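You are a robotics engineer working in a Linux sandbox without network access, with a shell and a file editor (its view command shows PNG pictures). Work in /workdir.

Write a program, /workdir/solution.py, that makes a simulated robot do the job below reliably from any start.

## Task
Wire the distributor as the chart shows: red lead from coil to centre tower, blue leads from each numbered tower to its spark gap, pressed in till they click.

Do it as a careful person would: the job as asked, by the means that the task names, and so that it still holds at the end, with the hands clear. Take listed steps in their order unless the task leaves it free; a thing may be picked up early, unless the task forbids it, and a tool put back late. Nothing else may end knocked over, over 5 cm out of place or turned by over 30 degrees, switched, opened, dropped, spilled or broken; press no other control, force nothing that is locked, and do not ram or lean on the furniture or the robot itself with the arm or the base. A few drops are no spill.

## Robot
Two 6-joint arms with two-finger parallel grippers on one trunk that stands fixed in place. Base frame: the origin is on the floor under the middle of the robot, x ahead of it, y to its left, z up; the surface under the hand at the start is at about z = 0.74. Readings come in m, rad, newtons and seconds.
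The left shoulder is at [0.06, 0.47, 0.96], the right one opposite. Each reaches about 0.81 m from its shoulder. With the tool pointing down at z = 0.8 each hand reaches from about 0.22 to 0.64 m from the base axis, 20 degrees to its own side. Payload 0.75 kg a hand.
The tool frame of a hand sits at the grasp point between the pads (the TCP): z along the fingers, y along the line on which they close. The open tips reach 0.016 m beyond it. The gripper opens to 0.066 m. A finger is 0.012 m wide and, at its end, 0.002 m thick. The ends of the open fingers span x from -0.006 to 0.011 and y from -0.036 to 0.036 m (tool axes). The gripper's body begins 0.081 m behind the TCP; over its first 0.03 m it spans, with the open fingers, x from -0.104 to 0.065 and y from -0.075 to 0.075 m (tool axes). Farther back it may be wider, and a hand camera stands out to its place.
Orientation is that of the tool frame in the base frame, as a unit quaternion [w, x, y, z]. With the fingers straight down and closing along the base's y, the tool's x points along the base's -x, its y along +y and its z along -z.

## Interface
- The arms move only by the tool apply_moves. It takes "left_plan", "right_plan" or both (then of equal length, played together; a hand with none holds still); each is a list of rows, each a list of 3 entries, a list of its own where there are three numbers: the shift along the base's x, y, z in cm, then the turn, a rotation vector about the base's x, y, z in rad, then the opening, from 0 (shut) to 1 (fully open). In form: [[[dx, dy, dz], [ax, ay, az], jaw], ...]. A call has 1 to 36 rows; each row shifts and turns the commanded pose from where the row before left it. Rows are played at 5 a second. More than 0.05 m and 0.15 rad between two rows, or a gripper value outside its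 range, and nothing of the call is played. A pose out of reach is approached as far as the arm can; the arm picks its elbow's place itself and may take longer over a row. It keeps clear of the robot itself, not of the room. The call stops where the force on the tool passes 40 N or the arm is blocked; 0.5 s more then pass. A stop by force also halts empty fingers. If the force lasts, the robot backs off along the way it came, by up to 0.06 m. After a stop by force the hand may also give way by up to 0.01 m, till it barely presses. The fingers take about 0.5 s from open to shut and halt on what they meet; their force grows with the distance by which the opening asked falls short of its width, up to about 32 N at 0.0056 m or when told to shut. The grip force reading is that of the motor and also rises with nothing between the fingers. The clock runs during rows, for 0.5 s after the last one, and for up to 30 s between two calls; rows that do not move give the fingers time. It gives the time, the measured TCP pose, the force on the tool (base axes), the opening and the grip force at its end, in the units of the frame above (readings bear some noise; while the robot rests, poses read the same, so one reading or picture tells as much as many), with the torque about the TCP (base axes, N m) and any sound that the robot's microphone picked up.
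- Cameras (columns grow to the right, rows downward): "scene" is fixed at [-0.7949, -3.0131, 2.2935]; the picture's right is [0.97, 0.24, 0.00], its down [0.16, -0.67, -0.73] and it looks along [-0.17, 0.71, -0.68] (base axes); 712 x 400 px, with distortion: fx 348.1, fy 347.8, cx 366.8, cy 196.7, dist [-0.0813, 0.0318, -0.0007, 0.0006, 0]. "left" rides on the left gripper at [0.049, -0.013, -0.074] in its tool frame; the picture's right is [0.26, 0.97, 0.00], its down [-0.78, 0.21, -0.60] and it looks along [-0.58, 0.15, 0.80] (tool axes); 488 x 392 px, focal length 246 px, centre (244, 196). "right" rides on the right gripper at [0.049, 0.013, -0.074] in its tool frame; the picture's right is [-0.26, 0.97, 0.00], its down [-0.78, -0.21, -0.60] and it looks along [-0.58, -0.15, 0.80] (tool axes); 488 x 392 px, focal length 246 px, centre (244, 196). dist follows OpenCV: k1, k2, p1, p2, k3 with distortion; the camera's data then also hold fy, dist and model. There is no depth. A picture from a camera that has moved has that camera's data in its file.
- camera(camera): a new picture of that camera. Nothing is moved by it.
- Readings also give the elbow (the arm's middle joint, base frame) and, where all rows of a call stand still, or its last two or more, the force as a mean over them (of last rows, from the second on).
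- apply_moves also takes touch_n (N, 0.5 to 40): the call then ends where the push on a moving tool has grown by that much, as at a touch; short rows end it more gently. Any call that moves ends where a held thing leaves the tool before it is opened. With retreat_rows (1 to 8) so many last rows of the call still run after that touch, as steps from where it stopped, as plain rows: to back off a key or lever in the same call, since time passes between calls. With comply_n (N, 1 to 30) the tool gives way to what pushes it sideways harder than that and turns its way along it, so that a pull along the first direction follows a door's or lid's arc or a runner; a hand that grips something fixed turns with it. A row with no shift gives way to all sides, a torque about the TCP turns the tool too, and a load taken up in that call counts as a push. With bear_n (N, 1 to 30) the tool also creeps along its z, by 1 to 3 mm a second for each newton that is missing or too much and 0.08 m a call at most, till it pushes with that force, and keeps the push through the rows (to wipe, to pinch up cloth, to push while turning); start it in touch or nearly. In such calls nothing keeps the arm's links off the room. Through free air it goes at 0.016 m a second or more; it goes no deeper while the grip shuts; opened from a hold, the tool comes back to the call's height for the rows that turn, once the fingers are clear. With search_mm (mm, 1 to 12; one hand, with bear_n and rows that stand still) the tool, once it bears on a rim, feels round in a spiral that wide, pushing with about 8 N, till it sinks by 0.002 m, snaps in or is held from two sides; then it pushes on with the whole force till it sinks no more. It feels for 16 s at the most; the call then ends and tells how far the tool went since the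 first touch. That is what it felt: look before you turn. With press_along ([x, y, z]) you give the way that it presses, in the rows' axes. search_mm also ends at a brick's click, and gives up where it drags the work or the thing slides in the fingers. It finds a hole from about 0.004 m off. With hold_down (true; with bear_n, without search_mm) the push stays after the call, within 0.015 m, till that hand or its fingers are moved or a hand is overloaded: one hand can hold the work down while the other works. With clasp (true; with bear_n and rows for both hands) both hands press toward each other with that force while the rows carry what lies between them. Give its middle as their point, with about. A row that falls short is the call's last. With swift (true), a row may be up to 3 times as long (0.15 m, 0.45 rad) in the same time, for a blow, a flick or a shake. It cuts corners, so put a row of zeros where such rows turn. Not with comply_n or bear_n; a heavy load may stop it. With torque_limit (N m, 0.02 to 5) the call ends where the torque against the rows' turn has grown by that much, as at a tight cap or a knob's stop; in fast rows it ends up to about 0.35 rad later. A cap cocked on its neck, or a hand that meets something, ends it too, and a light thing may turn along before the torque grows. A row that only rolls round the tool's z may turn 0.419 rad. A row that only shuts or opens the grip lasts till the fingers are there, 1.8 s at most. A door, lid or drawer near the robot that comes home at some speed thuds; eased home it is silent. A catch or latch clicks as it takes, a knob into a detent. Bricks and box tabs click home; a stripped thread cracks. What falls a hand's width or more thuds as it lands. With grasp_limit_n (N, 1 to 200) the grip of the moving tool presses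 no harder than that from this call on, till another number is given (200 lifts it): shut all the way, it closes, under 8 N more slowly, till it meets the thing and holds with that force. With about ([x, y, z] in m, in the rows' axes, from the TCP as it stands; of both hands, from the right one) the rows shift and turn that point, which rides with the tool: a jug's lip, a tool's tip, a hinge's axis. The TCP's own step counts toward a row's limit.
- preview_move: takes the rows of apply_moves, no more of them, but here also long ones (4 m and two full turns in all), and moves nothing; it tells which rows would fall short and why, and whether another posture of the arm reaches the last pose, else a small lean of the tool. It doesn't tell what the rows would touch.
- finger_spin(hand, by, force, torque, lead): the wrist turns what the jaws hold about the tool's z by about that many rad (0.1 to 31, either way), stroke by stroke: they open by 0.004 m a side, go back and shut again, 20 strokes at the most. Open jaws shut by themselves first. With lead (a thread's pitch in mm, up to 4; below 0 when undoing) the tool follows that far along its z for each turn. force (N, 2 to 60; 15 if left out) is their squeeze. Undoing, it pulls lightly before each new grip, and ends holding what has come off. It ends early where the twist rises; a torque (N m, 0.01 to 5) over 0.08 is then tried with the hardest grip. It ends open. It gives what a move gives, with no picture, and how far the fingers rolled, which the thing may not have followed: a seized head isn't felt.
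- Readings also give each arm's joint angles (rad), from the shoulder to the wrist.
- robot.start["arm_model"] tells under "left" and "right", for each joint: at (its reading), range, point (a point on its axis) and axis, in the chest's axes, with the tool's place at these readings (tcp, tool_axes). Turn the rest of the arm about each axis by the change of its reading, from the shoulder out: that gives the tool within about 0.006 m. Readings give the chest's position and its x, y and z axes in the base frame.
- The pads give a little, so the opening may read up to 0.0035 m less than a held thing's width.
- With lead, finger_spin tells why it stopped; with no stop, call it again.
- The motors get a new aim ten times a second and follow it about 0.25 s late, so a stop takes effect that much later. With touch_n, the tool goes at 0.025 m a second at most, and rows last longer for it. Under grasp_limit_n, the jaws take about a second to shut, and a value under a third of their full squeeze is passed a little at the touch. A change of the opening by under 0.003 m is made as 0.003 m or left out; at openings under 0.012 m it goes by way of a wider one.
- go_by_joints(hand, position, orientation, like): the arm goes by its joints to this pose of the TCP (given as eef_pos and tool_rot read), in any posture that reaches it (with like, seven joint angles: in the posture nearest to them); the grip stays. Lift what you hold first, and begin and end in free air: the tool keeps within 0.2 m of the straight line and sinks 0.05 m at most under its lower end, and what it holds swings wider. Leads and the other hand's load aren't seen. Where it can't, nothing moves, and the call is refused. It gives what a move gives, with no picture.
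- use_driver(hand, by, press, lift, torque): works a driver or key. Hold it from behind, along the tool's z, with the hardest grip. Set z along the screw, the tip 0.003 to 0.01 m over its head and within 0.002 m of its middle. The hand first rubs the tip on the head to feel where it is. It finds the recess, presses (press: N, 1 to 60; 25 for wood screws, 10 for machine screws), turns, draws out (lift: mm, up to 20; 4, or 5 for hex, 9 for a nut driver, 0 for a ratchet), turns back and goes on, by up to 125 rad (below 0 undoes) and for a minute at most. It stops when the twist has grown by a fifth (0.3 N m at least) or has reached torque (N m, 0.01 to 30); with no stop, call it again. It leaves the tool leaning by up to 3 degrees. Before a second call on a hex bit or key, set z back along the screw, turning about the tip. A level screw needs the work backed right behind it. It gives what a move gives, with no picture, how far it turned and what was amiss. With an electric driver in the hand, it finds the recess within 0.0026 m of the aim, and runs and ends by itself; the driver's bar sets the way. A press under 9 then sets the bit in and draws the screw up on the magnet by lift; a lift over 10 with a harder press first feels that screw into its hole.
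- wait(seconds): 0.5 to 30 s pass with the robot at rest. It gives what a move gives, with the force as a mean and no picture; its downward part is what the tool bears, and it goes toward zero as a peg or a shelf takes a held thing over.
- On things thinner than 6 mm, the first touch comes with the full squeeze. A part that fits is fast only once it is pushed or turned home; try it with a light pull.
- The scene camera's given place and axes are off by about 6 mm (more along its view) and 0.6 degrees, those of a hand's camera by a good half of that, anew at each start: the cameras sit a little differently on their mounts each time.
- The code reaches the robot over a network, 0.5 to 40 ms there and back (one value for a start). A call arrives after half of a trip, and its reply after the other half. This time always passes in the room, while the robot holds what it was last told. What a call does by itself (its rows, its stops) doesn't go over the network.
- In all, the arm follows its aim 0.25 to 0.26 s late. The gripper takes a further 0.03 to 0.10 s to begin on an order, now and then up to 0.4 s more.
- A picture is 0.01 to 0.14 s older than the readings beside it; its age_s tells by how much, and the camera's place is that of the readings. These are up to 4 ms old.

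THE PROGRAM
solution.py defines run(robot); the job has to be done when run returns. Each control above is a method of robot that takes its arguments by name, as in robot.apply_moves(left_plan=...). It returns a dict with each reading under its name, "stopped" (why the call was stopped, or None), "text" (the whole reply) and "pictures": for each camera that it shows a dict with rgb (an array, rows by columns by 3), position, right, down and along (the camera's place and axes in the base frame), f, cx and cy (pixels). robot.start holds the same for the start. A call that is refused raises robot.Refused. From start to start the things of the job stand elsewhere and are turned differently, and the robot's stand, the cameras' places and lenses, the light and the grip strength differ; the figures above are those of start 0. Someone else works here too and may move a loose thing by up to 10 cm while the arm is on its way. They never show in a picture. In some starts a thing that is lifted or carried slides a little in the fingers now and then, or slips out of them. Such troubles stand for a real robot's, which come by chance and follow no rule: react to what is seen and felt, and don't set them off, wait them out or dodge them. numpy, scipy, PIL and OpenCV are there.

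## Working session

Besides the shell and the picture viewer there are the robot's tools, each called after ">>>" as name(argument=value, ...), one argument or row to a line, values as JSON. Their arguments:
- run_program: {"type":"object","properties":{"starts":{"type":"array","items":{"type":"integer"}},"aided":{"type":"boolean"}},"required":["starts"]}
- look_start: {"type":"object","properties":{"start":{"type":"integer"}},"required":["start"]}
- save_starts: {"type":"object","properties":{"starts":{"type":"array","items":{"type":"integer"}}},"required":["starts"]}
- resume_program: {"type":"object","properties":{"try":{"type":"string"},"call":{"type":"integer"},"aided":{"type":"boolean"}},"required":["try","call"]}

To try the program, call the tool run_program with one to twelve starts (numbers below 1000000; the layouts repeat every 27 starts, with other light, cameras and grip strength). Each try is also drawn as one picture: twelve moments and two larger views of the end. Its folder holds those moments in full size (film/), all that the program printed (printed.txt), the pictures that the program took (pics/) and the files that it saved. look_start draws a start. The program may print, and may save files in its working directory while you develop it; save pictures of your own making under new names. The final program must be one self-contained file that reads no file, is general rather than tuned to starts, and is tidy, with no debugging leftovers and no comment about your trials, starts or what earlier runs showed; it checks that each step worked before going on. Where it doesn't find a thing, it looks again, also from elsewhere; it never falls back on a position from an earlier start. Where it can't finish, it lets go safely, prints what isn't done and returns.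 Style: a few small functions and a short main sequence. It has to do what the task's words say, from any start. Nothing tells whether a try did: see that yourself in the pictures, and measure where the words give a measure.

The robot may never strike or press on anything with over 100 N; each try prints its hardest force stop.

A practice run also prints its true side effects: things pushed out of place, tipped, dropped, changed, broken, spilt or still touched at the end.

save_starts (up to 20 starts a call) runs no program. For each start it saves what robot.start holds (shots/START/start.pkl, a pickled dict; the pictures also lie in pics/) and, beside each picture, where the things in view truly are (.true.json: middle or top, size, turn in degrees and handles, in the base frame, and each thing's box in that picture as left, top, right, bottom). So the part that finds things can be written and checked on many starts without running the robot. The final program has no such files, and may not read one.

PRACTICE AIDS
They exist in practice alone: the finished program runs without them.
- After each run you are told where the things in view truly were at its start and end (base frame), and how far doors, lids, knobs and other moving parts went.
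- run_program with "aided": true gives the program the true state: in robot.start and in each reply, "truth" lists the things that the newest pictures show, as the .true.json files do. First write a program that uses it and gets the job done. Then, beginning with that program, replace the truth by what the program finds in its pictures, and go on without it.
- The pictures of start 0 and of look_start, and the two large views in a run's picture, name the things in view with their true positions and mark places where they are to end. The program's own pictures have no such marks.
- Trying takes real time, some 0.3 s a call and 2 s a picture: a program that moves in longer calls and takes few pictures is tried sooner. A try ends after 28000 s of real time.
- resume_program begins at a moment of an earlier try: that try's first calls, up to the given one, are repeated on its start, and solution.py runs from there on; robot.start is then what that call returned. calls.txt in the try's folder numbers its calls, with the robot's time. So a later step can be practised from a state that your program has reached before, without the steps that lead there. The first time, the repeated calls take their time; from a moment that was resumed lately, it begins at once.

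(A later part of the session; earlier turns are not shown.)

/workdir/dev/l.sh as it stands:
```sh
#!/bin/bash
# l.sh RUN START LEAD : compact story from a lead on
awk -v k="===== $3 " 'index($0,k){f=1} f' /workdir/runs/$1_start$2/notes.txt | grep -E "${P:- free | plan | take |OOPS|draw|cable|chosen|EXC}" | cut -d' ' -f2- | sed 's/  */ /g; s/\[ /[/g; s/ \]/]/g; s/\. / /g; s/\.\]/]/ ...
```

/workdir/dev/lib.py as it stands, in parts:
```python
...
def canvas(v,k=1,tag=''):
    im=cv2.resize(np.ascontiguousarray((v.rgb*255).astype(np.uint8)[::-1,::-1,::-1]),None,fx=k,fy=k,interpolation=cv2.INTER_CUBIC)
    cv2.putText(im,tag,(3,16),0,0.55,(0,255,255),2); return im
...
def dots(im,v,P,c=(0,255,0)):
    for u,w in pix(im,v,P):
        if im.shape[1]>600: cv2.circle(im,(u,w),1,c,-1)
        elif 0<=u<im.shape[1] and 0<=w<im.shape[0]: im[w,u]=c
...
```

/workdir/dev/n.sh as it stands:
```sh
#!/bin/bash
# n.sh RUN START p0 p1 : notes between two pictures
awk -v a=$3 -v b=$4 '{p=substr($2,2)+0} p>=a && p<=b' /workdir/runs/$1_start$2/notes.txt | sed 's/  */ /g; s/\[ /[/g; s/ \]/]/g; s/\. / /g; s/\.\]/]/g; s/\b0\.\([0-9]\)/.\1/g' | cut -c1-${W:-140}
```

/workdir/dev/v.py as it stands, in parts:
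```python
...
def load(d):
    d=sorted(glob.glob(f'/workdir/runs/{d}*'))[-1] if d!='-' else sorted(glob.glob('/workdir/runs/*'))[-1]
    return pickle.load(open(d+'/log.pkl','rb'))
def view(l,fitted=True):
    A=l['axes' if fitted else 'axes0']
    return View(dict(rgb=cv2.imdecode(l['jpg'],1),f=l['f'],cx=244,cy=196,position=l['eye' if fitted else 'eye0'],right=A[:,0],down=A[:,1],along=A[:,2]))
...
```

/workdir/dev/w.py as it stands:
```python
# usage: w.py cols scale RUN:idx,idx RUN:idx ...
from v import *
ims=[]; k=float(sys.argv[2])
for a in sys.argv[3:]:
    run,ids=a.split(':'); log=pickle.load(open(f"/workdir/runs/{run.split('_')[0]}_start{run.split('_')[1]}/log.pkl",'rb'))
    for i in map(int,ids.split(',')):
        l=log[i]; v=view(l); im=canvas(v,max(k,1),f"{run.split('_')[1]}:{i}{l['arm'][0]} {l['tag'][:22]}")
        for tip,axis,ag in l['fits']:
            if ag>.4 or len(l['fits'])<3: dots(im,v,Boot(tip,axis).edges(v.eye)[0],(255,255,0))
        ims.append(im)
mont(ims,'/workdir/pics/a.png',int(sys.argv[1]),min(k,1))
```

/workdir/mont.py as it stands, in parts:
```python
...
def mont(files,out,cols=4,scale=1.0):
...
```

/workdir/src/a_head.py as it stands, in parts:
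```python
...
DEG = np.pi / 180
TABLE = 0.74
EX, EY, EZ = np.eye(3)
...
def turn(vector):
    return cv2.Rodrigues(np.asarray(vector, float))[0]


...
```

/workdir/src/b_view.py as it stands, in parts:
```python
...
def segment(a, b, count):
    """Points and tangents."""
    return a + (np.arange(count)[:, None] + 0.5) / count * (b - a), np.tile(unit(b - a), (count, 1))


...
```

View /workdir/pics/a.png

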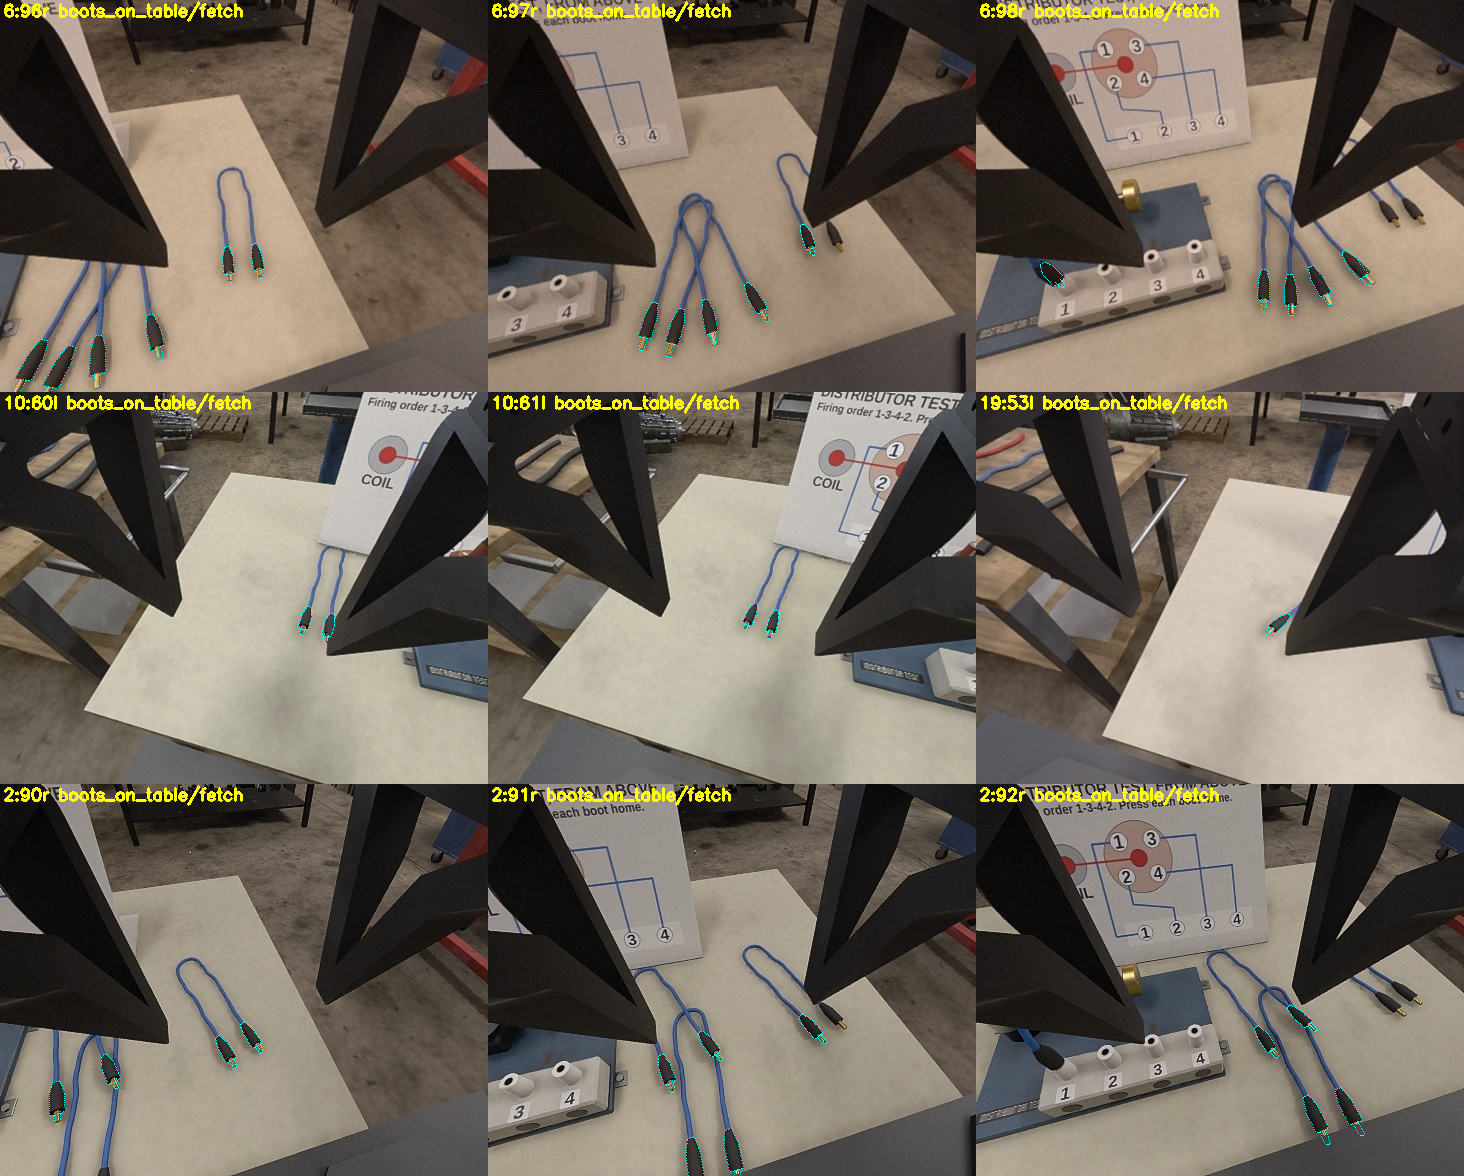

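```bash
cd /workdir/dev && ./l.sh 034 10 1; echo; ./n.sh 034 19 55 67; python w.py 3 1 034_10:67,76,87 034_19:54,55,59,60,61,62
```

```text
p62 ch [.397 .42 .748] 38;p68 free [10 -39 -6] [.05 .08 1];p68 plan gap 1 10 $9.00 [-47 -9 86] [.04 .09 1];p68 !! awk;p71 ch [.293 .355 .748] 38;p78 free [-29 47 -16] [-.32 .01 .95];p78 plan gap 1 -85 $6.33 [-19 61 76] [-.02 .32 .95];p78 !! awk;p82 ch [.323 .421 .748] 38;p88 free [3 -20 -7] [-.02 .14 .99];p88 plan gap 1 -15 $20.47 [-66 8 85] [.02 .14 .99];p104 take l [-70 -5 88] [.05 .13 .99] $7.47 h 65 -.14 30 28;p164 ch [.293 -.049 .746] 0;p170 ch [.39 -.246 .747] 38;p176 free [-7 63 -82] [-.06 .24 .97];p176 plan gap 2 80 $10.74 [-127 -21 26] [-.25 -.02 .97];p223 take l [-126 -55 27] [-.28 -.01 .96] $16.96 h -78 .05 22 28;p223 !! left arm did not get through its move (fell short) 2nd/take_loose/travel;p229 take l [-126 -55 27] [-.27 -.03 .96] $15.62 h -78 .03 22 28;p347 ch [.283 -.078 .746] 30;p353 free [5 -71 -94] [-.02 -.17 .99];p353 plan gap 3 70 $5.95 [4 -97 42] [.15 -.08 .99];p376 take r [-1 -110 40] [.15 .01 .99] $2.23 h 84 -.03 30 28;p398 ch [.381 -.295 .747] 38;p400 EXC RuntimeError('budget') (wire fetch pick_up shut_on look) 1852;

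c162 p55 ((blue [.401 .339] -36 .00 -1 4 .30) (blue [.372 .304] -36 .00 1 4 .30))
c162 p55 chosen blue [.372 .304 .747] 38
c171 p58 held [.7 1.3 9.5] [-.788 .003 -.616] 15.40
c178 p59 seen ((1.88 .89)) pairs ()
c180 p60 seen ((1.83 .89) (.69 .56) (.76 .81)) pairs (2.05 -14.17 -14.52)
c183 p61 seen ((1.91 .89)) pairs (2.05 -.25 -.69)
c185 p62 free [-18 -26 -152] [-.61 .78 -.16]
c185 p62 plan gap 1 5 cost 26.25 [-121 1 23] [-.55 .81 -.18]
c188 p62 OOPS something is in the left hand's way first_end/put_down/go
c188 p62 at [-127 193 50] [-.583 -.002 -.813] [-.76 .77 1.44 -.42 1.42 -.57] [-5 1.9 23.4] [.4 -2.5 -.1]
c190 p63 observed
c197 p63 !! False (left hand oor: row 1 (row 1: the arm can't take that pose from this posture; short by .0 m and .052 rad))
c203 p63 ===== 1 2 410.00
c209 p66 ((blue [.282 .301] 34 .00 -1 -7 4) (blue [.283 .288] -4 .00 1 -7 4) (blue [.34 .262] 73 .60 0 0 4))
c209 p66 chosen blue [.282 .301 .752] 38
c212 p67 OOPS the boot is not where it was expected fetch/pick_up/refind
c212 p67 at [-135 371 91] [-.454 -.307 -.837] [-.3 .3 2.2 -.5 1.1 -.6] [.2 .5 1.9] [-.02 -.03 -.06]
c218 p67 ===== 1 2 437.10
```

View /workdir/pics/a.png

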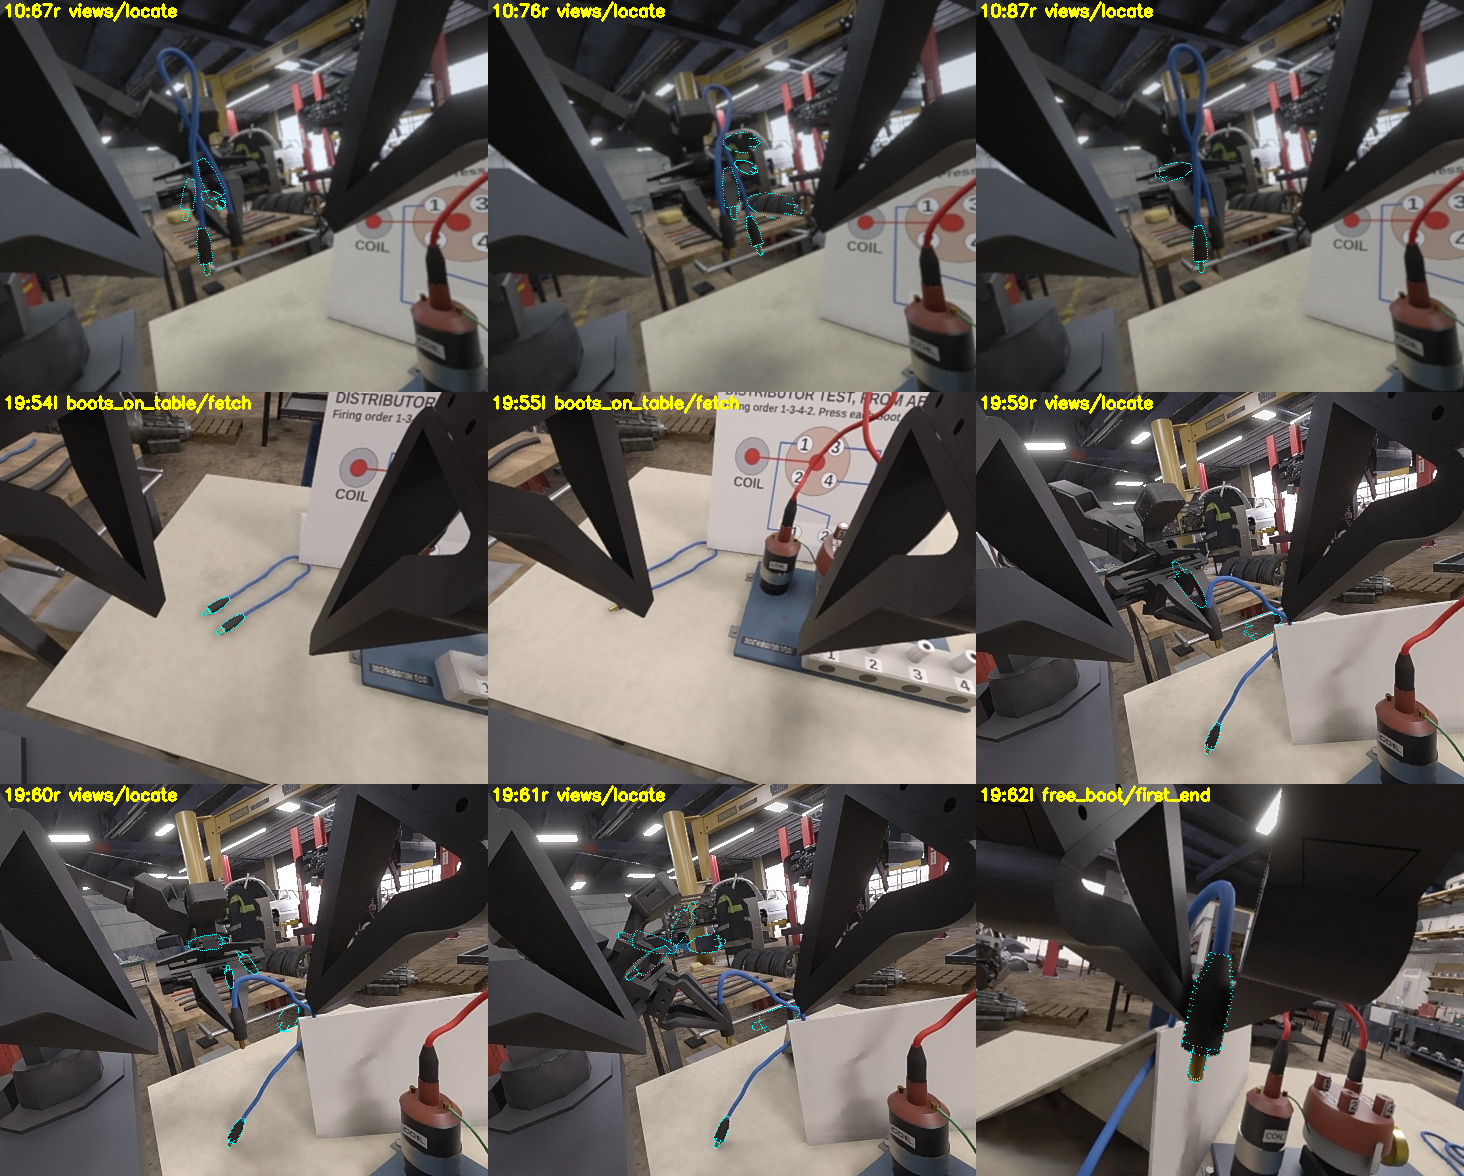

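```bash
cd /workdir/dev && ls -d ../runs/*start19 ../runs/*start10; python - <<'EOF'
import pickle,glob,numpy as np,json
for d in sorted(glob.glob('../runs/*start19')+glob.glob('../runs/*start10')):
    try: log=pickle.load(open(d+'/log.pkl','rb'))
    except Exception as e: continue
    last=None; print(d)
    for i,l in enumerate(log):
        for t in l['truth'] or []:
            if 'chart' in t['name']:
                c=np.array(t['centre'])
                if last is None: print(t)
                if last is None or np.linalg.norm(c-last)>.002: print(' ',i,l['tag'],c.round(3),t.get('turn'),t.get('tilt')); last=c
EOF
python w.py 2 2 034_19:54,55
```

```text
../runs/026_start19
../runs/028_start10
../runs/031_start10
../runs/031_start19
../runs/034_start10
../runs/034_start19
../runs/026_start19
../runs/028_start10
{'name': 'wiring chart', 'centre': [0.674, 0.231, 0.874], 'size': [0.42, 0.193, 0.265], 'yaw': -98.0, 'tilt': 1, 'foot_top_z': [0.74, 1.009]}
  1 survey/run [0.674 0.231 0.874] None 1
  46 views/locate [0.648 0.286 0.873] None 0
../runs/031_start10
{'name': 'wiring chart', 'centre': [0.674, 0.231, 0.874], 'size': [0.42, 0.193, 0.265], 'yaw': -98.0, 'tilt': 1, 'foot_top_z': [0.74, 1.009]}
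  1 survey/run [0.674 0.231 0.874] None 1
  72 views/locate [0.648 0.426 0.888] None 62
  73 views/locate [0.632 0.41  0.897] None 53
  75 boots_on_table/fetch [0.592 0.407 0.879] None 4
  80 shut_on/pick_up [0.59  0.407 0.879] None 3
  81 views/locate [0.574 0.445 0.816] None 99
  83 views/locate [0.475 0.451 0.868] None 99
  84 views/locate [0.466 0.449 0.865] None 98
  85 views/locate [0.451 0.447 0.867] None 99
  86 views/locate [0.439 0.462 0.869] None 100
  88 observe/oops [0.473 0.444 0.817] None 99
  89 boots_on_table/fetch [0.465 0.488 0.816] None 99
  92 boots_on_table/fetch [0.462 0.485 0.816] None 99
  98 boots_on_table/fetch [0.468 0.472 0.816] None 99
../runs/031_start19
{'name': 'wiring chart', 'centre': [0.664, 0.006, 0.874], 'size': [0.42, 0.193, 0.265], 'yaw': -86.0, 'tilt': 1, 'foot_top_z': [0.74, 1.007]}
  1 survey/run [0.664 0.006 0.874] None 1
  59 views/locate [0.67  0.222 0.816] None 99
  61 views/locate [0.665 0.218 0.816] None 99
  62 views/locate [0.583 0.227 0.861] None 98
  63 views/locate [0.563 0.211 0.853] None 99
  64 views/locate [0.561 0.209 0.857] None 99
  65 views/locate [0.552 0.213 0.858] None 99
  66 views/locate [0.524 0.223 0.863] None 98
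  67 free_boot/first_end [0.519 0.224 0.863] None 98
  68 close_look/bring [0.528 0.253 0.817] None 99
  69 close_look/pin_offset [0.52  0.237 0.825] None 96
  75 close_look/pin_offset [0.52  0.235 0.828] None 95
  79 close_look/pin_offset [0.52  0.234 0.83 ] None 94
  81 close_look/views [0.521 0.236 0.827] None 95
  88 close_look/views [0.527 0.238 0.824] None 97
  91 close_look/views [0.545 0.237 0.824] None 96
  98 close_look/bring [0.652 0.213 0.856] None 82
  99 close_look/pin_offset [0.661 0.211 0.875] None 75
  103 close_look/pin_offset [0.662 0.211 0.877] None 74
  106 close_look/pin_offset [0.662 0.212 0.875] None 75
  111 observe/oops [0.671 0.207 0.854] None 83
  122 close_look/bring [0.673 0.205 0.858] None 81
  162 close_look/pin_offset [0.674 0.208 0.857] None 81
  164 close_look/pin_offset [0.676 0.21  0.858] None 81
  166 close_look/pin_offset [0.678 0.21  0.859] None 80
  168 close_look/views [0.666 0.216 0.855] None 82
../runs/034_start10
{'name': 'wiring chart', 'centre': [0.674, 0.231, 0.874], 'size': [0.42, 0.193, 0.265], 'yaw': -98.0, 'tilt': 1, 'foot_top_z': [0.74, 1.009]}
  1 survey/run [0.674 0.231 0.874] None 1
  66 views/locate [0.647 0.291 0.873] None 0
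../runs/034_start19
{'name': 'wiring chart', 'centre': [0.664, 0.006, 0.874], 'size': [0.42, 0.193, 0.265], 'yaw': -86.0, 'tilt': 1, 'foot_top_z': [0.74, 1.007]}
  1 survey/run [0.664 0.006 0.874] None 1
  59 views/locate [0.671 0.197 0.816] None 99
  61 views/locate [0.664 0.192 0.816] None 99
  63 observe/oops [0.628 0.228 0.822] None 96
  65 boots_on_table/fetch [0.654 0.278 0.816] None 99
  69 boots_on_table/fetch [0.657 0.277 0.816] None 99
  81 pick_up/fetch [0.676 0.268 0.816] None 99
  85 pick_up/fetch [0.771 0.313 0.816] None 99
```

```bash
cd /workdir/dev && python - <<'EOF'
import pickle,glob,numpy as np,json
for s in range(27):
    ds=sorted(glob.glob(f'../runs/*start{s}')); out=''; first=None
    for d in ds[-4:]:
        try: log=pickle.load(open(d+'/log.pkl','rb'))
        except Exception as e: continue
        C=[t for l in log for t in (l.get('truth') or []) if 'chart' in t['name']]
        if not C: continue
        first=C[0]; b=[l['board'] for l in log if l['board']][-1]
        out+=' %s:%.0f/%.0f'%(d.split('/')[-1][:3],1000*np.linalg.norm(np.array(C[-1]['centre'])-C[0]['centre']),C[-1]['yaw']-C[0]['yaw'])
    if first: print(s,first['centre'][:2],first['yaw']+90,(np.array(first['centre'][:2])-b[:2]).round(3),out)
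T=json.load(open(glob.glob('../shots/19/**/*scene*.true.json',recursive=True)[0]))
print(json.dumps(T)[:1500])
EOF
cat ../src/b_view.py
```

```text
0 [0.699, 0.027] 11.0 [ 0.261 -0.008]  031:0/0 034:0/0
1 [0.706, 0.064] 0.0 [0.272 0.071]  028:0/0 029:0/0 031:0/0 034:0/0
2 [0.629, -0.031] -2.0 [ 0.249 -0.116]  031:0/0 034:0/0
3 [0.675, 0.045] 4.0 [0.244 0.109]  028:0/0 031:0/0
4 [0.721, 0.026] 16.0 [0.239 0.088]  027:0/0 032:0/0 034:0/0
5 [0.746, 0.1] -7.0 [0.268 0.066]  032:0/0 034:0/0
6 [0.675, -0.009] 1.0 [ 0.289 -0.094]  028:0/0 031:0/0 034:0/0
7 [0.698, 0.183] -2.0 [0.266 0.095]  028:0/0 029:0/0 030:0/0
8 [0.76, 0.007] -6.0 [ 0.28  -0.123]  028:0/0 029:0/0
9 [0.691, 0.212] -8.0 [0.307 0.071]  028:0/0
10 [0.674, 0.231] -8.0 [0.239 0.094]  028:61/23 031:322/90 034:66/25
11 [0.682, -0.029] 8.0 [ 0.246 -0.116]  031:0/0
12 [0.779, 0.075] -7.0 [0.301 0.037]  031:0/0
13 [0.637, 0.113] 17.0 [0.247 0.074]  028:0/0
14 [0.656, 0.142] 11.0 [0.272 0.109]  028:0/0
15 [0.689, 0.138] 1.0 [0.257 0.044]  032:0/0 033:0/0 034:0/0
16 [0.701, 0.06] -19.0 [ 0.273 -0.025]  028:0/0
17 [0.704, 0.07] 3.0 [0.272 0.077]  030:0/0 032:0/0 033:0/0 034:0/0
18 [0.647, -0.023] 19.0 [0.261 0.04 ]  028:0/0 029:0/0 031:0/0 034:0/0
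19 [0.664, 0.006] 4.0 [0.236 0.068]  031:211/86 034:330/44
20 [0.729, 0.023] 8.0 [ 0.297 -0.018]  029:0/0
21 [0.725, -0.114] -8.0 [ 0.239 -0.046]  029:0/0
22 [0.771, 0.083] 15.0 [0.29  0.049]  029:0/0 031:0/0
23 [0.703, -0.076] -3.0 [ 0.271 -0.061]  029:0/0 031:0/0
24 [0.678, -0.135] -10.0 [ 0.295 -0.067]  030:0/0 032:0/0 033:0/0 034:0/0
25 [0.73, -0.094] -12.0 [ 0.252 -0.029]  029:0/0
26 [0.632, -0.028] -12.0 [ 0.254 -0.113]  029:0/0
{"time_s": 0.0, "things": [{"name": "red ignition lead", "centre": [0.381, 0.114, 0.745], "corners": [[0.451, 0.134, 0.745], [0.316, 0.122, 0.748], [0.301, 0.08, 0.748], [0.453, 0.11, 0.744]], "top_z": 0.748}, {"name": "lead boot", "centre": [0.292, 0.13, 0.748], "size": [0.016, 0.016, 0.054], "yaw": -109.0, "tilt": 90, "foot_top_z": [0.74, 0.756], "box": [249, 285, 256, 291]}, {"name": "lead boot", "centre": [0.277, 0.088, 0.748], "size": [0.016, 0.016, 0.054], "yaw": -107.0, "tilt": 90, "foot_top_z": [0.74, 0.756], "box": [255, 279, 262, 285]}, {"name": "blue ignition lead", "centre": [0.489, 0.247, 0.747], "corners": [[0.424, 0.321, 0.749], [0.396, 0.287, 0.749], [0.547, 0.185, 0.743], [0.564, 0.216, 0.752]], "top_z": 0.754, "box": [202, 284, 221, 311]}, {"name": "lead boot", "centre": [0.404, 0.336, 0.749], "size": [0.016, 0.016, 0.054], "yaw": -126.0, "tilt": 89, "foot_top_z": [0.739, 0.759], "box": [212, 311, 216, 319]}, {"name": "lead boot", "centre": [0.376, 0.301, 0.749], "size": [0.016, 0.016, 0.054], "yaw": -125.0, "tilt": 90, "foot_top_z": [0.739, 0.758], "box": [220, 307, 225, 315]}, {"name": "blue ignition lead", "centre": [0.536, -0.348, 0.747], "corners": [[0.454, -0.298, 0.748], [0.451, -0.306, 0.763], [0.603, -0.402, 0.743], [0.614, -0.368, 0.743]], "top_z": 0.763, "box": [250, 211, 265, 225]}, {"name": "lead boot", "centre":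 [0.43, -0.289, 0.748], "size": [0.016, 0.016, 0.054], "yaw": -111.0, "tilt": 90, "foot_top_z": [0.74, 0.756]}, {"name": "lead boot", "

# ---------------------------------------------------------------- pictures

class View:
    """A picture with its camera's place (eye) and axes (columns: right, down, along)."""

    def __init__(self, picture):
        self.rgb = picture["rgb"].astype(np.float32) / 255
        self.lab = cv2.GaussianBlur(cv2.cvtColor(self.rgb, cv2.COLOR_RGB2Lab), (0, 0), 0.8)
        self.size = np.array(self.rgb.shape[1::-1])
        self.f = picture["f"]
        self.centre = np.array([picture["cx"], picture["cy"]]) - 0.5
        self.eye = np.array(picture["position"], float)
        self.axes = Rotation.from_matrix(np.array([picture[k] for k in ("right", "down", "along")]).T).as_matrix()
        self.edge_maps = self.board = None

    def project(self, points):
        q = (points - self.eye) @ self.axes
        return self.f * q[..., :2] / np.maximum(q[..., 2:], 1e-3) + self.centre

    def ray(self, pixel):
        return unit(self.axes @ np.append((pixel - self.centre) / self.f, 1))

    def outline(self, points, tangents):
        """Pixels and edge normals of outline points, and which of them lie in the picture."""
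        pixels = self.project(points)
        along = unit(self.project(points + 1e-4 * tangents) - pixels + 1e-9)
        return pixels, along[:, ::-1] * [-1, 1], ((pixels > 4) & (pixels < self.size - 5)).all(axis=1)

    def nearest_edges(self, pixels, normals, reach):
        """Looks along each normal for an edge; gives its place and a weight."""
        steps = np.arange(-reach - 1, reach + 1.1, 0.5)
        line = pixels[:, None] + steps[:, None] * normals[:, None]
        colours = sum(sample(self.lab, line + k * normals[:, None, ::-1] * [-1, 1]) for k in (-1, 0, 1)) / 3
        slope = np.linalg.norm(colours[:, 2:] - colours[:, :-2], axis=2)
        before, at, after, steps = slope[:, :-2], slope[:, 1:-1], slope[:, 2:], steps[2:-2]
        merit = np.where((at > before) & (at >= after), np.minimum(at, 12) * np.exp(-(steps / reach) ** 2), 0)
        best = np.arange(len(pixels)), merit.argmax(axis=1)
        offset = steps[best[1]] + 0.25 * (before - after)[best] / np.minimum((before - 2 * at + after)[best], -1e-6)
        weight = np.clip((at[best] - 1.2) / 5, 0, 1) * (merit[best] > 0)
        return pixels + np.clip(offset, -reach, reach)[:, None] * normals, weight

    def best_shift(self, pixels, normals, reach):
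        """The shift in pixels that lays an outline best on edges of its own direction, and its score."""
        if self.edge_maps is None:
            gx, gy = cv2.Sobel(self.lab, -1, 1, 0) / 8, cv2.Sobel(self.lab, -1, 0, 1) / 8
            slopes = [np.linalg.norm(gx * np.cos(a) + gy * np.sin(a), axis=2) for a in np.arange(8) * np.pi / 8]
            self.edge_maps = [np.pad(cv2.GaussianBlur((on - off) / (on + off + 4), (0, 0), 1.2), 64)
                              for on, off in zip(slopes, slopes[4:] + slopes[:4])]
        kinds = np.round(np.arctan2(normals[:, 1], normals[:, 0]) * 8 / np.pi).astype(int) % 8
        side = 2 * reach + 1
        score = np.zeros((side, side), np.float32)
        for (u, v), kind in zip(np.round(pixels).astype(int) + 64 - reach, kinds):
            score += self.edge_maps[kind][v:v + side, u:u + side]
        v, u = np.unravel_index(score.argmax(), score.shape)
        return np.array([u, v]) - reach, float(score.max())


def sample(image, pixels):
    pixels = pixels.astype(np.float32)
    return cv2.remap(image, pixels[..., 0], pixels[..., 1], cv2.INTER_LINEAR, borderMode=cv2.BORDER_REPLICATE)


def circle(centre, radius, count, u=EX, v=EY):
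    """Points and tangents."""
    a = np.linspace(0, 2 * np.pi, count, endpoint=False)[:, None]
    return centre + radius * (np.cos(a) * u + np.sin(a) * v), np.cos(a) * v - np.sin(a) * u


def segment(a, b, count):
    """Points and tangents."""
    return a + (np.arange(count)[:, None] + 0.5) / count * (b - a), np.tile(unit(b - a), (count, 1))


def flanks(eye, foot, axis, length, r0, r1, count):
    """The two silhouette lines of a cone's frustum."""
    height = (eye - foot) @ axis
    across = eye - foot - height * axis
    c = np.clip((r0 + (r1 - r0) * height / length) / np.linalg.norm(across), -1, 1)
    u, v = c * unit(across), np.sqrt(1 - c * c) * np.cross(axis, unit(across))
    return [segment(foot + r0 * w, foot + length * axis + r1 * w, count) for w in (u + v, u - v)]


def joined(parts):
    return np.vstack([p for p, _ in parts]), np.vstack([t for _, t in parts])
```

```bash
cd /workdir && cat src/e_arm.py
```

```text
# ---------------------------------------------------------------- the arms

UPPER_ARM, FOREARM, HAND = np.array([0.06, 0, 0.3]), 0.3, 0.2
TIPS = np.array([0.01, 0, 0.015])
FOLDED = 0.12                                                     # any nearer, the wrist would meet the shoulder
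JOINT_LOW = np.array([-3.0, -1.75, 0.36, -2.75, 0.14, -2.9])
JOINT_HIGH = np.array([3.0, 1.2, 3.0, 2.75, 2.15, 2.9])
SLACK = np.array([0.003, 0.0145, 0.0075, 0.005, 0.005, 0.004])    # how far friction lets a joint trail its aim
SAG = np.array([0, 0.021, 0.007, 0, 0, 0])                        # how far the weight takes it past its aim
STIFFNESS = np.array([300, 240, 260, 90, 90, 90])                 # N m per rad
FULL_OPENING = 0.066
# Balls that fill a finger and the rest of the left hand: x, y, z in the tool's frame and radius, in mm.
FINGER = np.array([(6, 1, 13, 2.5), (0, 1, 13, 2.5), (9, 3, 1, 3.5), (-2, 3, 1, 3.5), (13, 4.5, -13, 5), (-6, 4.5, -14, 5),
                   (16, 6, -25, 6.5), (-12, 6, -28, 6.5), (19, 7.5, -36, 8), (23, 9, -49, 10), (-20, 9, -50, 10),
                   (0, 9, -52, 10), (12, 10, -70, 12), (-12, 10, -70, 12)]) * MM
PALM = np.array([*[(x, y, -89, 13) for x in (-9, 9) for y in np.linspace(-64, 64, 8)],
                 *[(x, y, -83, 6) for x in (-16, 16) for y in (-71, 71)],
                 (0, 0, -120, 26), (0, 0, -160, 33), (0, 0, -200, 35), (54, -13, -79, 14), (33, -9, -88, 8),
                 (-42, 0, -115, 18), (-80, 0, -112, 28), (3, 0, -14, 8), (0, 0, -36, 10), (0, 0, -60, 10)]) * MM


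class Arm:
    """One arm, moved in joint space; q holds its joint angles, corrected by the calibration."""

    def __init__(self, robot, name):
        self.robot, self.name, self.side = robot, name, 1 if name == "left" else -1
        self.shoulder = np.array([0.06, 0.47 * self.side, 0.96])
        self.signs = np.array([-self.side, 1, 1, -self.side, 1, -self.side])
        self.errors = np.zeros(12)                                # joint zeros, camera's shift, camera's turn
        self.read(robot.start if f"{name}_width" in robot.start else robot.wait(seconds=0.5))
        self.slack, self.sag = SLACK, SAG
        self.aim, self.lag = self.reading - SAG, np.zeros(6)
        self.opening, self.snaps = self.width, 0
        self.mount = self.held = self.taken_at = None

    def read(self, reply):
        self.reply = reply
        self.reading = np.array(reply[f"{self.name}_joint angles"])[[0, 1, 3, 4, 5, 6]] * self.signs
        self.width = reply[f"{self.name}_width"]
        self.force = np.array(reply[f"{self.name}_contact_force"])
        self.torque = np.array(reply[f"{self.name}_wrist_torque"])

    @property
    def q(self):
        return self.reading + self.errors[:6]

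    def pose(self, q=None):
        q = self.q if q is None else q
        upper = turn(EZ * q[0]) @ turn(EY * q[1])
        fore = upper @ turn(EY * q[2])
        axes = fore @ turn(EZ * q[3]) @ turn(EY * q[4]) @ turn(EZ * q[5])
        return self.shoulder + upper @ UPPER_ARM + FOREARM * fore[:, 2] + HAND * axes[:, 2], axes

    def stretch(self, point, axes):
        return np.linalg.norm(point - HAND * axes[:, 2] - self.shoulder)

    def solve(self, point, axes):
        """The joint angles for a tool pose, or None. The wrist is always bent the same way, so it never flips."""
        wrist, span, upper = point - HAND * axes[:, 2] - self.shoulder, self.stretch(point, axes), np.linalg.norm(UPPER_ARM)
        if span > 0.602 or np.hypot(*wrist[:2]) < FOLDED:
            return None
        crook = np.arctan2(UPPER_ARM[0], UPPER_ARM[2])
        shoulder = np.arccos(wrist[2] / span) - np.arccos((upper ** 2 + span ** 2 - FOREARM ** 2) / (2 * upper * span)) - crook
        elbow = np.pi - np.arccos((upper ** 2 + FOREARM ** 2 - span ** 2) / (2 * upper * FOREARM)) + crook
        m = (turn(EZ * bearing(wrist)) @ turn(EY * (shoulder + elbow))).T @ axes
        q = np.array([bearing(wrist), shoulder, elbow, np.arctan2(m[1, 2], m[0, 2]),
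                      np.arccos(np.clip(m[2, 2], -1, 1)), np.arctan2(m[2, 1], -m[2, 0])])
        return q if (q > JOINT_LOW).all() and (q < JOINT_HIGH).all() else None

    def place(self, offset, q=None):
        """Where a point is that rides with the tool."""
        point, axes = self.pose(q)
        return point + axes @ offset

    def jacobian(self, offset, q=None, joints=6):
        """How a point that rides with the tool moves with each joint."""
        q = self.q if q is None else q
        return (np.array([self.place(offset, q + step) for step in 1e-5 * np.eye(6)[:joints]]) - self.place(offset, q)).T / 1e-5

    def path(self, start, goal, speed=1.0):
        """Joint angles on the way between two: the wrist turns evenly while the fingertips go straight."""
        first, last = self.place(TIPS, start), self.place(TIPS, goal)
        count = int(max(np.linalg.norm(last - first) / 0.014, np.abs(goal - start).max() / 0.05) / speed) + 1
        path, swing = [], min(abs(goal[3] - start[3]), 2.6)
        for share in (1 - np.cos(np.linspace(0, np.pi, count + 1)[1:])) / 2:
            q = start + share * (goal - start)
            q[4] = max(q[4] * np.cos(swing / 2) / np.cos((share - 0.5) * swing), JOINT_LOW[4])
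            for _ in range(3):
                slope = self.jacobian(TIPS, q, 3)
                miss = first + share * (last - first) - self.place(TIPS, q)
                miss += max(FOLDED - (self.place(-HAND * EZ, q) + miss - self.shoulder) @ level(q[0]), 0) * level(q[0])
                q[:3] += np.linalg.solve(slope.T @ slope + 0.002 * np.eye(3), slope.T @ miss)
            path.append(np.clip(q, JOINT_LOW, JOINT_HIGH))
        return path[:-1] + [goal]

    def rows(self, step):
        """Moves the joints' aims by a step; gives it as one row, or as several where it is too long for that."""
        for parts in range(1, 200):
            poses = [self.pose(self.aim + share * step) for share in np.linspace(0, 1, parts + 1)]
            moves = np.array([(100 * (p1 - p0), turn_of(r1 @ r0.T)) for (p0, r0), (p1, r1) in zip(poses, poses[1:])])
            if (np.linalg.norm(moves, axis=2) < [4.2, 0.13]).all():
                break
        self.aim = self.aim + step
        return [[*move, float(np.clip(self.opening / FULL_OPENING, 0, 1))] for move in moves.tolist()]

    def command(self, steps, rest=1):
        """Plays steps of the joints' aims, and counts the snaps that are heard meanwhile."""
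        rows = [row for step in list(steps) + [np.zeros(6)] * rest for row in self.rows(step)]
        for first in range(0, len(rows), 36):
            self.read(self.robot.apply_moves(**{f"{self.name}_plan": rows[first:first + 36]}))
            text = self.reply["text"]
            self.snaps += bool(re.search(r"^heard.*(snap|click)", text, re.M))
            short = any(float(m) > 0.004 or float(rad) > 0.02 for m, rad in re.findall(r"short by ([\d.]+) m and ([\d.]+) rad", text))
            if short or self.reply["stopped"] or "commanded pose is now" in text:
                self.aim, self.lag = self.reading - self.sag * short, np.minimum(self.sag, self.slack)
                raise Trouble(f"the {self.name} arm did not get through its move ({self.reply['stopped'] or 'fell short'})")

    def take_up(self, change):
        """The step of the aims that makes this change of the joints in spite of their slack."""
        slack = np.where(np.abs(change) > 2e-4, self.slack * np.sign(change) - self.lag, 0)
        self.lag = self.lag + slack
        return change + slack

    def feel_slack(self):
        """Rocks the joints a little in free air to learn their slack and sag in this posture."""
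        trails = []
        for way in np.array([[1, 1, -1, 1, 1, 1], [-1, -1, 1, -1, -1, -1]]):
            self.command([(self.reading - self.sag + way * (1.3 * SLACK + 0.004) - self.aim) / 3] * 3)
            trails.append(self.aim - self.reading)
        self.sag, self.lag = -(trails[0] + trails[1]) / 2, (trails[1] - trails[0]) / 2
        self.slack = np.clip(np.abs(self.lag), 0.4 * SLACK, 1.6 * SLACK)
        note('  slack', (self.slack * 1e3).round(), (self.sag * 1e3).round())

    def relax(self):
        """Takes the load off the hand without moving it."""
        self.lag = np.zeros(6)
        self.command([(self.reading - self.sag - self.aim) / 3] * 3)

    def follow(self, path):
        self.command([self.take_up(step) for step in np.diff([self.q, *path], axis=0)])

    def move(self, q, speed=1.0):
        self.follow(self.path(self.q, q, speed))

    def reset(self, point, axes):
        """Goes to a pose in free air from any posture, and so learns exactly where the joints are aimed."""
        q, (*xyz, w) = self.solve(point, axes), Rotation.from_matrix(axes).as_quat()
        try:
            self.read(self.robot.go_by_joints(hand=self.name, position=point.tolist(), orientation=[w, *xyz],
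                                              like=np.insert(q * self.signs, 2, 0).tolist()))
        except self.robot.Refused as refusal:
            raise Trouble(f"the {self.name} arm can't go to its rest: {refusal}")
        self.aim = q
        self.lag = np.clip(q + self.sag - self.reading, -self.slack, self.slack)

    def go(self, point, axes=None, speed=1.0, within=0.006):
        q = self.solve(point, self.pose()[1] if axes is None else axes)
        if q is None:
            raise Trouble(f"the {self.name} arm can't reach {point.round(2)}")
        for _ in range(3):
            self.move(q, speed)
            if np.linalg.norm(self.pose()[0] - point) < within:
                break
            if np.linalg.norm(self.force) > 16:
                raise Trouble(f"something is in the {self.name} hand's way")

    def shift(self, vector, offset=np.zeros(3)):
        """A small move of a point that rides with the tool, made by the three big joints alone."""
        change = np.r_[np.linalg.solve(self.jacobian(offset)[:, :3], vector), 0, 0, 0]
        self.move(self.q + change, 0.5)

    def lean(self, spin, offset):
        """A small turn about a point that rides with the tool."""
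        spins = [turn_of(self.pose(self.q + step)[1] @ self.pose()[1].T) / 1e-5 for step in 1e-5 * np.eye(6)]
        slope = np.vstack([10 * self.jacobian(offset), np.transpose(spins)])
        self.move(self.q + np.linalg.solve(slope.T @ slope + 0.003 * np.eye(6), slope.T @ np.r_[0, 0, 0, spin]), 0.4)

    def lower(self, distance, offset):
        """Lets a point that rides with the tool down by the shoulder alone."""
        change = np.zeros(6)
        change[1] = -distance / self.jacobian(offset)[2, 1]
        step = self.take_up(change)
        step[[0, 2]] = -self.lag[[0, 2]]
        self.lag[[0, 2]] = 0
        self.command([step - change] + [change / 3] * 3)

    def grip(self, opening):
        self.opening = opening
        self.command([], rest=3)

    def release(self, opening):
        self.held = None
        self.grip(opening)

    def has_boot(self):
        return 0.011 < self.width < 0.019

    def camera_pose(self, reading, errors):
        point, axes = self.pose(reading + errors[:6])
        return point + axes @ (self.mount[0] + errors[6:9]), axes @ turn(errors[9:]) @ self.mount[1]

    def look(self):
        view = View(self.robot.camera(camera=self.name)["pictures"][self.name])
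        if self.mount is None:
            w, *xyz = self.reply[f"{self.name}_tool_rot"]
            axes = Rotation.from_quat([*xyz, w]).as_matrix()
            self.mount = axes.T @ (view.eye - self.reply[f"{self.name}_eef_pos"]), axes.T @ view.axes
        view.eye, view.axes = self.camera_pose(self.reading, self.errors)
        return view

    def seen_pose(self, view):
        """The tool's pose as it follows from a view whose camera pose has been corrected."""
        axes = view.axes @ (turn(self.errors[9:]) @ self.mount[1]).T
        return view.eye - axes @ (self.mount[0] + self.errors[6:9]), axes

    def watch_pose(self, point, heading, pitch, distance):
        """A tool pose that shows a point just beyond the fingertips."""
        axes = tool_axes(heading, pitch)
        return point - axes @ (np.array([0.0485, -0.013 * self.side, -0.074])
                               + distance * unit(np.array([-0.3, 0.1 * self.side, 0.95]))), axes

    def balls(self, point, axes, opening):
        """The hand as balls: centres and radii."""
        fingers = FINGER + [0, opening / 2, 0, 0]
        balls = np.vstack([fingers, fingers * [1, -1, 1, 1], PALM * [1, self.side, 1, 1]])
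        return point + balls[:, :3] @ axes.T, balls[:, 3]
```

```bash
cd /workdir && sed -n 1,30p src/c_board.py | cut -c1-170; cd dev && cat > t_chart.py <<'EOF'
from v import *
ims=[]
for s in (10,19):
    log=pickle.load(open(f'../runs/034_start{s}/log.pkl','rb'))
    C=[t for l in log for t in (l.get('truth') or []) if 'chart' in t['name']][0]
    R=turn(EZ*(C['yaw']+90)*DEG); c=np.r_[C['centre'][:2],TABLE]
    ids=[i for i,l in enumerate(log) if l['tag'].startswith(('survey','find_board'))]
    for i in ids:
        v=view(log[i]); im=canvas(v,1,f'{s}:{i}')
        P=np.array([(-.0965,-.21,.005),(-.0965,.21,.005),(0,.21,.265),(0,-.21,.265)])@R.T+c
        dots(im,v,np.vstack([segment(a,b,12)[0] for a,b in zip(P,np.roll(P,1,0))])); ims.append(im)
mont(ims,'/workdir/pics/a.png',5,.6)
EOF
python t_chart.py
```

```text
# ---------------------------------------------------------------- the board

# In mm from the middle of the plate's underside; x runs from the spark gaps to the distributor.
SOCKETS = {"coil": (48.5, 118, 145), "centre tower": (48.5, 13, 148),
           "tower 1": (72.5, 37, 142), "tower 2": (24.5, 37, 142),
           "tower 3": (72.5, -11, 142), "tower 4": (24.5, -11, 142),
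           **{f"gap {n}": (-63.7, 81 - 53 * n, 79) for n in (1, 2, 3, 4)}}
POST_FEET = {"coil": 118, "gap": 49.6, "tower": 122, "centre": 122}
POSTS = [(x, y, POST_FEET[name.split()[0]], z, 9.3, 9) for name, (x, y, z) in SOCKETS.items()]
BODIES = [(48.5, 13, 88.5, 122, 50, 46.3), (48.5, 13, 61, 88.5, 43.7, 43.7),
          (48.5, 118, 14, 109, 27.6, 27.6), (48.5, 118, 109, 118, 27.6, 20.4)]
ROUND_PARTS = np.array(POSTS + BODIES) * MM                      # x, y, foot, top, radius at foot and top
BOXES = np.array([[(-101.6, -159.6, 0), (104.4, 156.3, 14)], [(-101.5, -157.8, 14), (-42.2, 57.4, 49.6)]]) * MM


def fixed_board_edges():
    parts = []
    for x, y, z0, z1, r0, r1 in ROUND_PARTS:
        count = 16 if r0 < 0.02 else 36
        parts += [circle(np.array([x, y, z0]), r0, count), circle(np.array([x, y, z1]), r1, count)]
    for name, top in SOCKETS.items():
        parts.append(circle(np.array(top) * MM, 3.7 * MM, 12))
        if name.startswith("gap"):
            parts.append(circle(np.array([-101.5, top[1], 32.2]) * MM, 10.9 * MM, 12, EY, EZ))
    parts += [circle(np.array([48.5, 118, z]) * MM, 27.6 * MM, 36) for z in (44.2, 70.4)]
    for (x0, y0, _), (x1, y1, z) in BOXES:
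        corners = np.array([[x0, y0, z], [x1, y0, z], [x1, y1, z], [x0, y1, z]])
        parts += [segment(a, b, int(np.linalg.norm(b - a) / 0.008)) for a, b in zip(corners, np.roll(corners, 1, 0))]
    return parts
```

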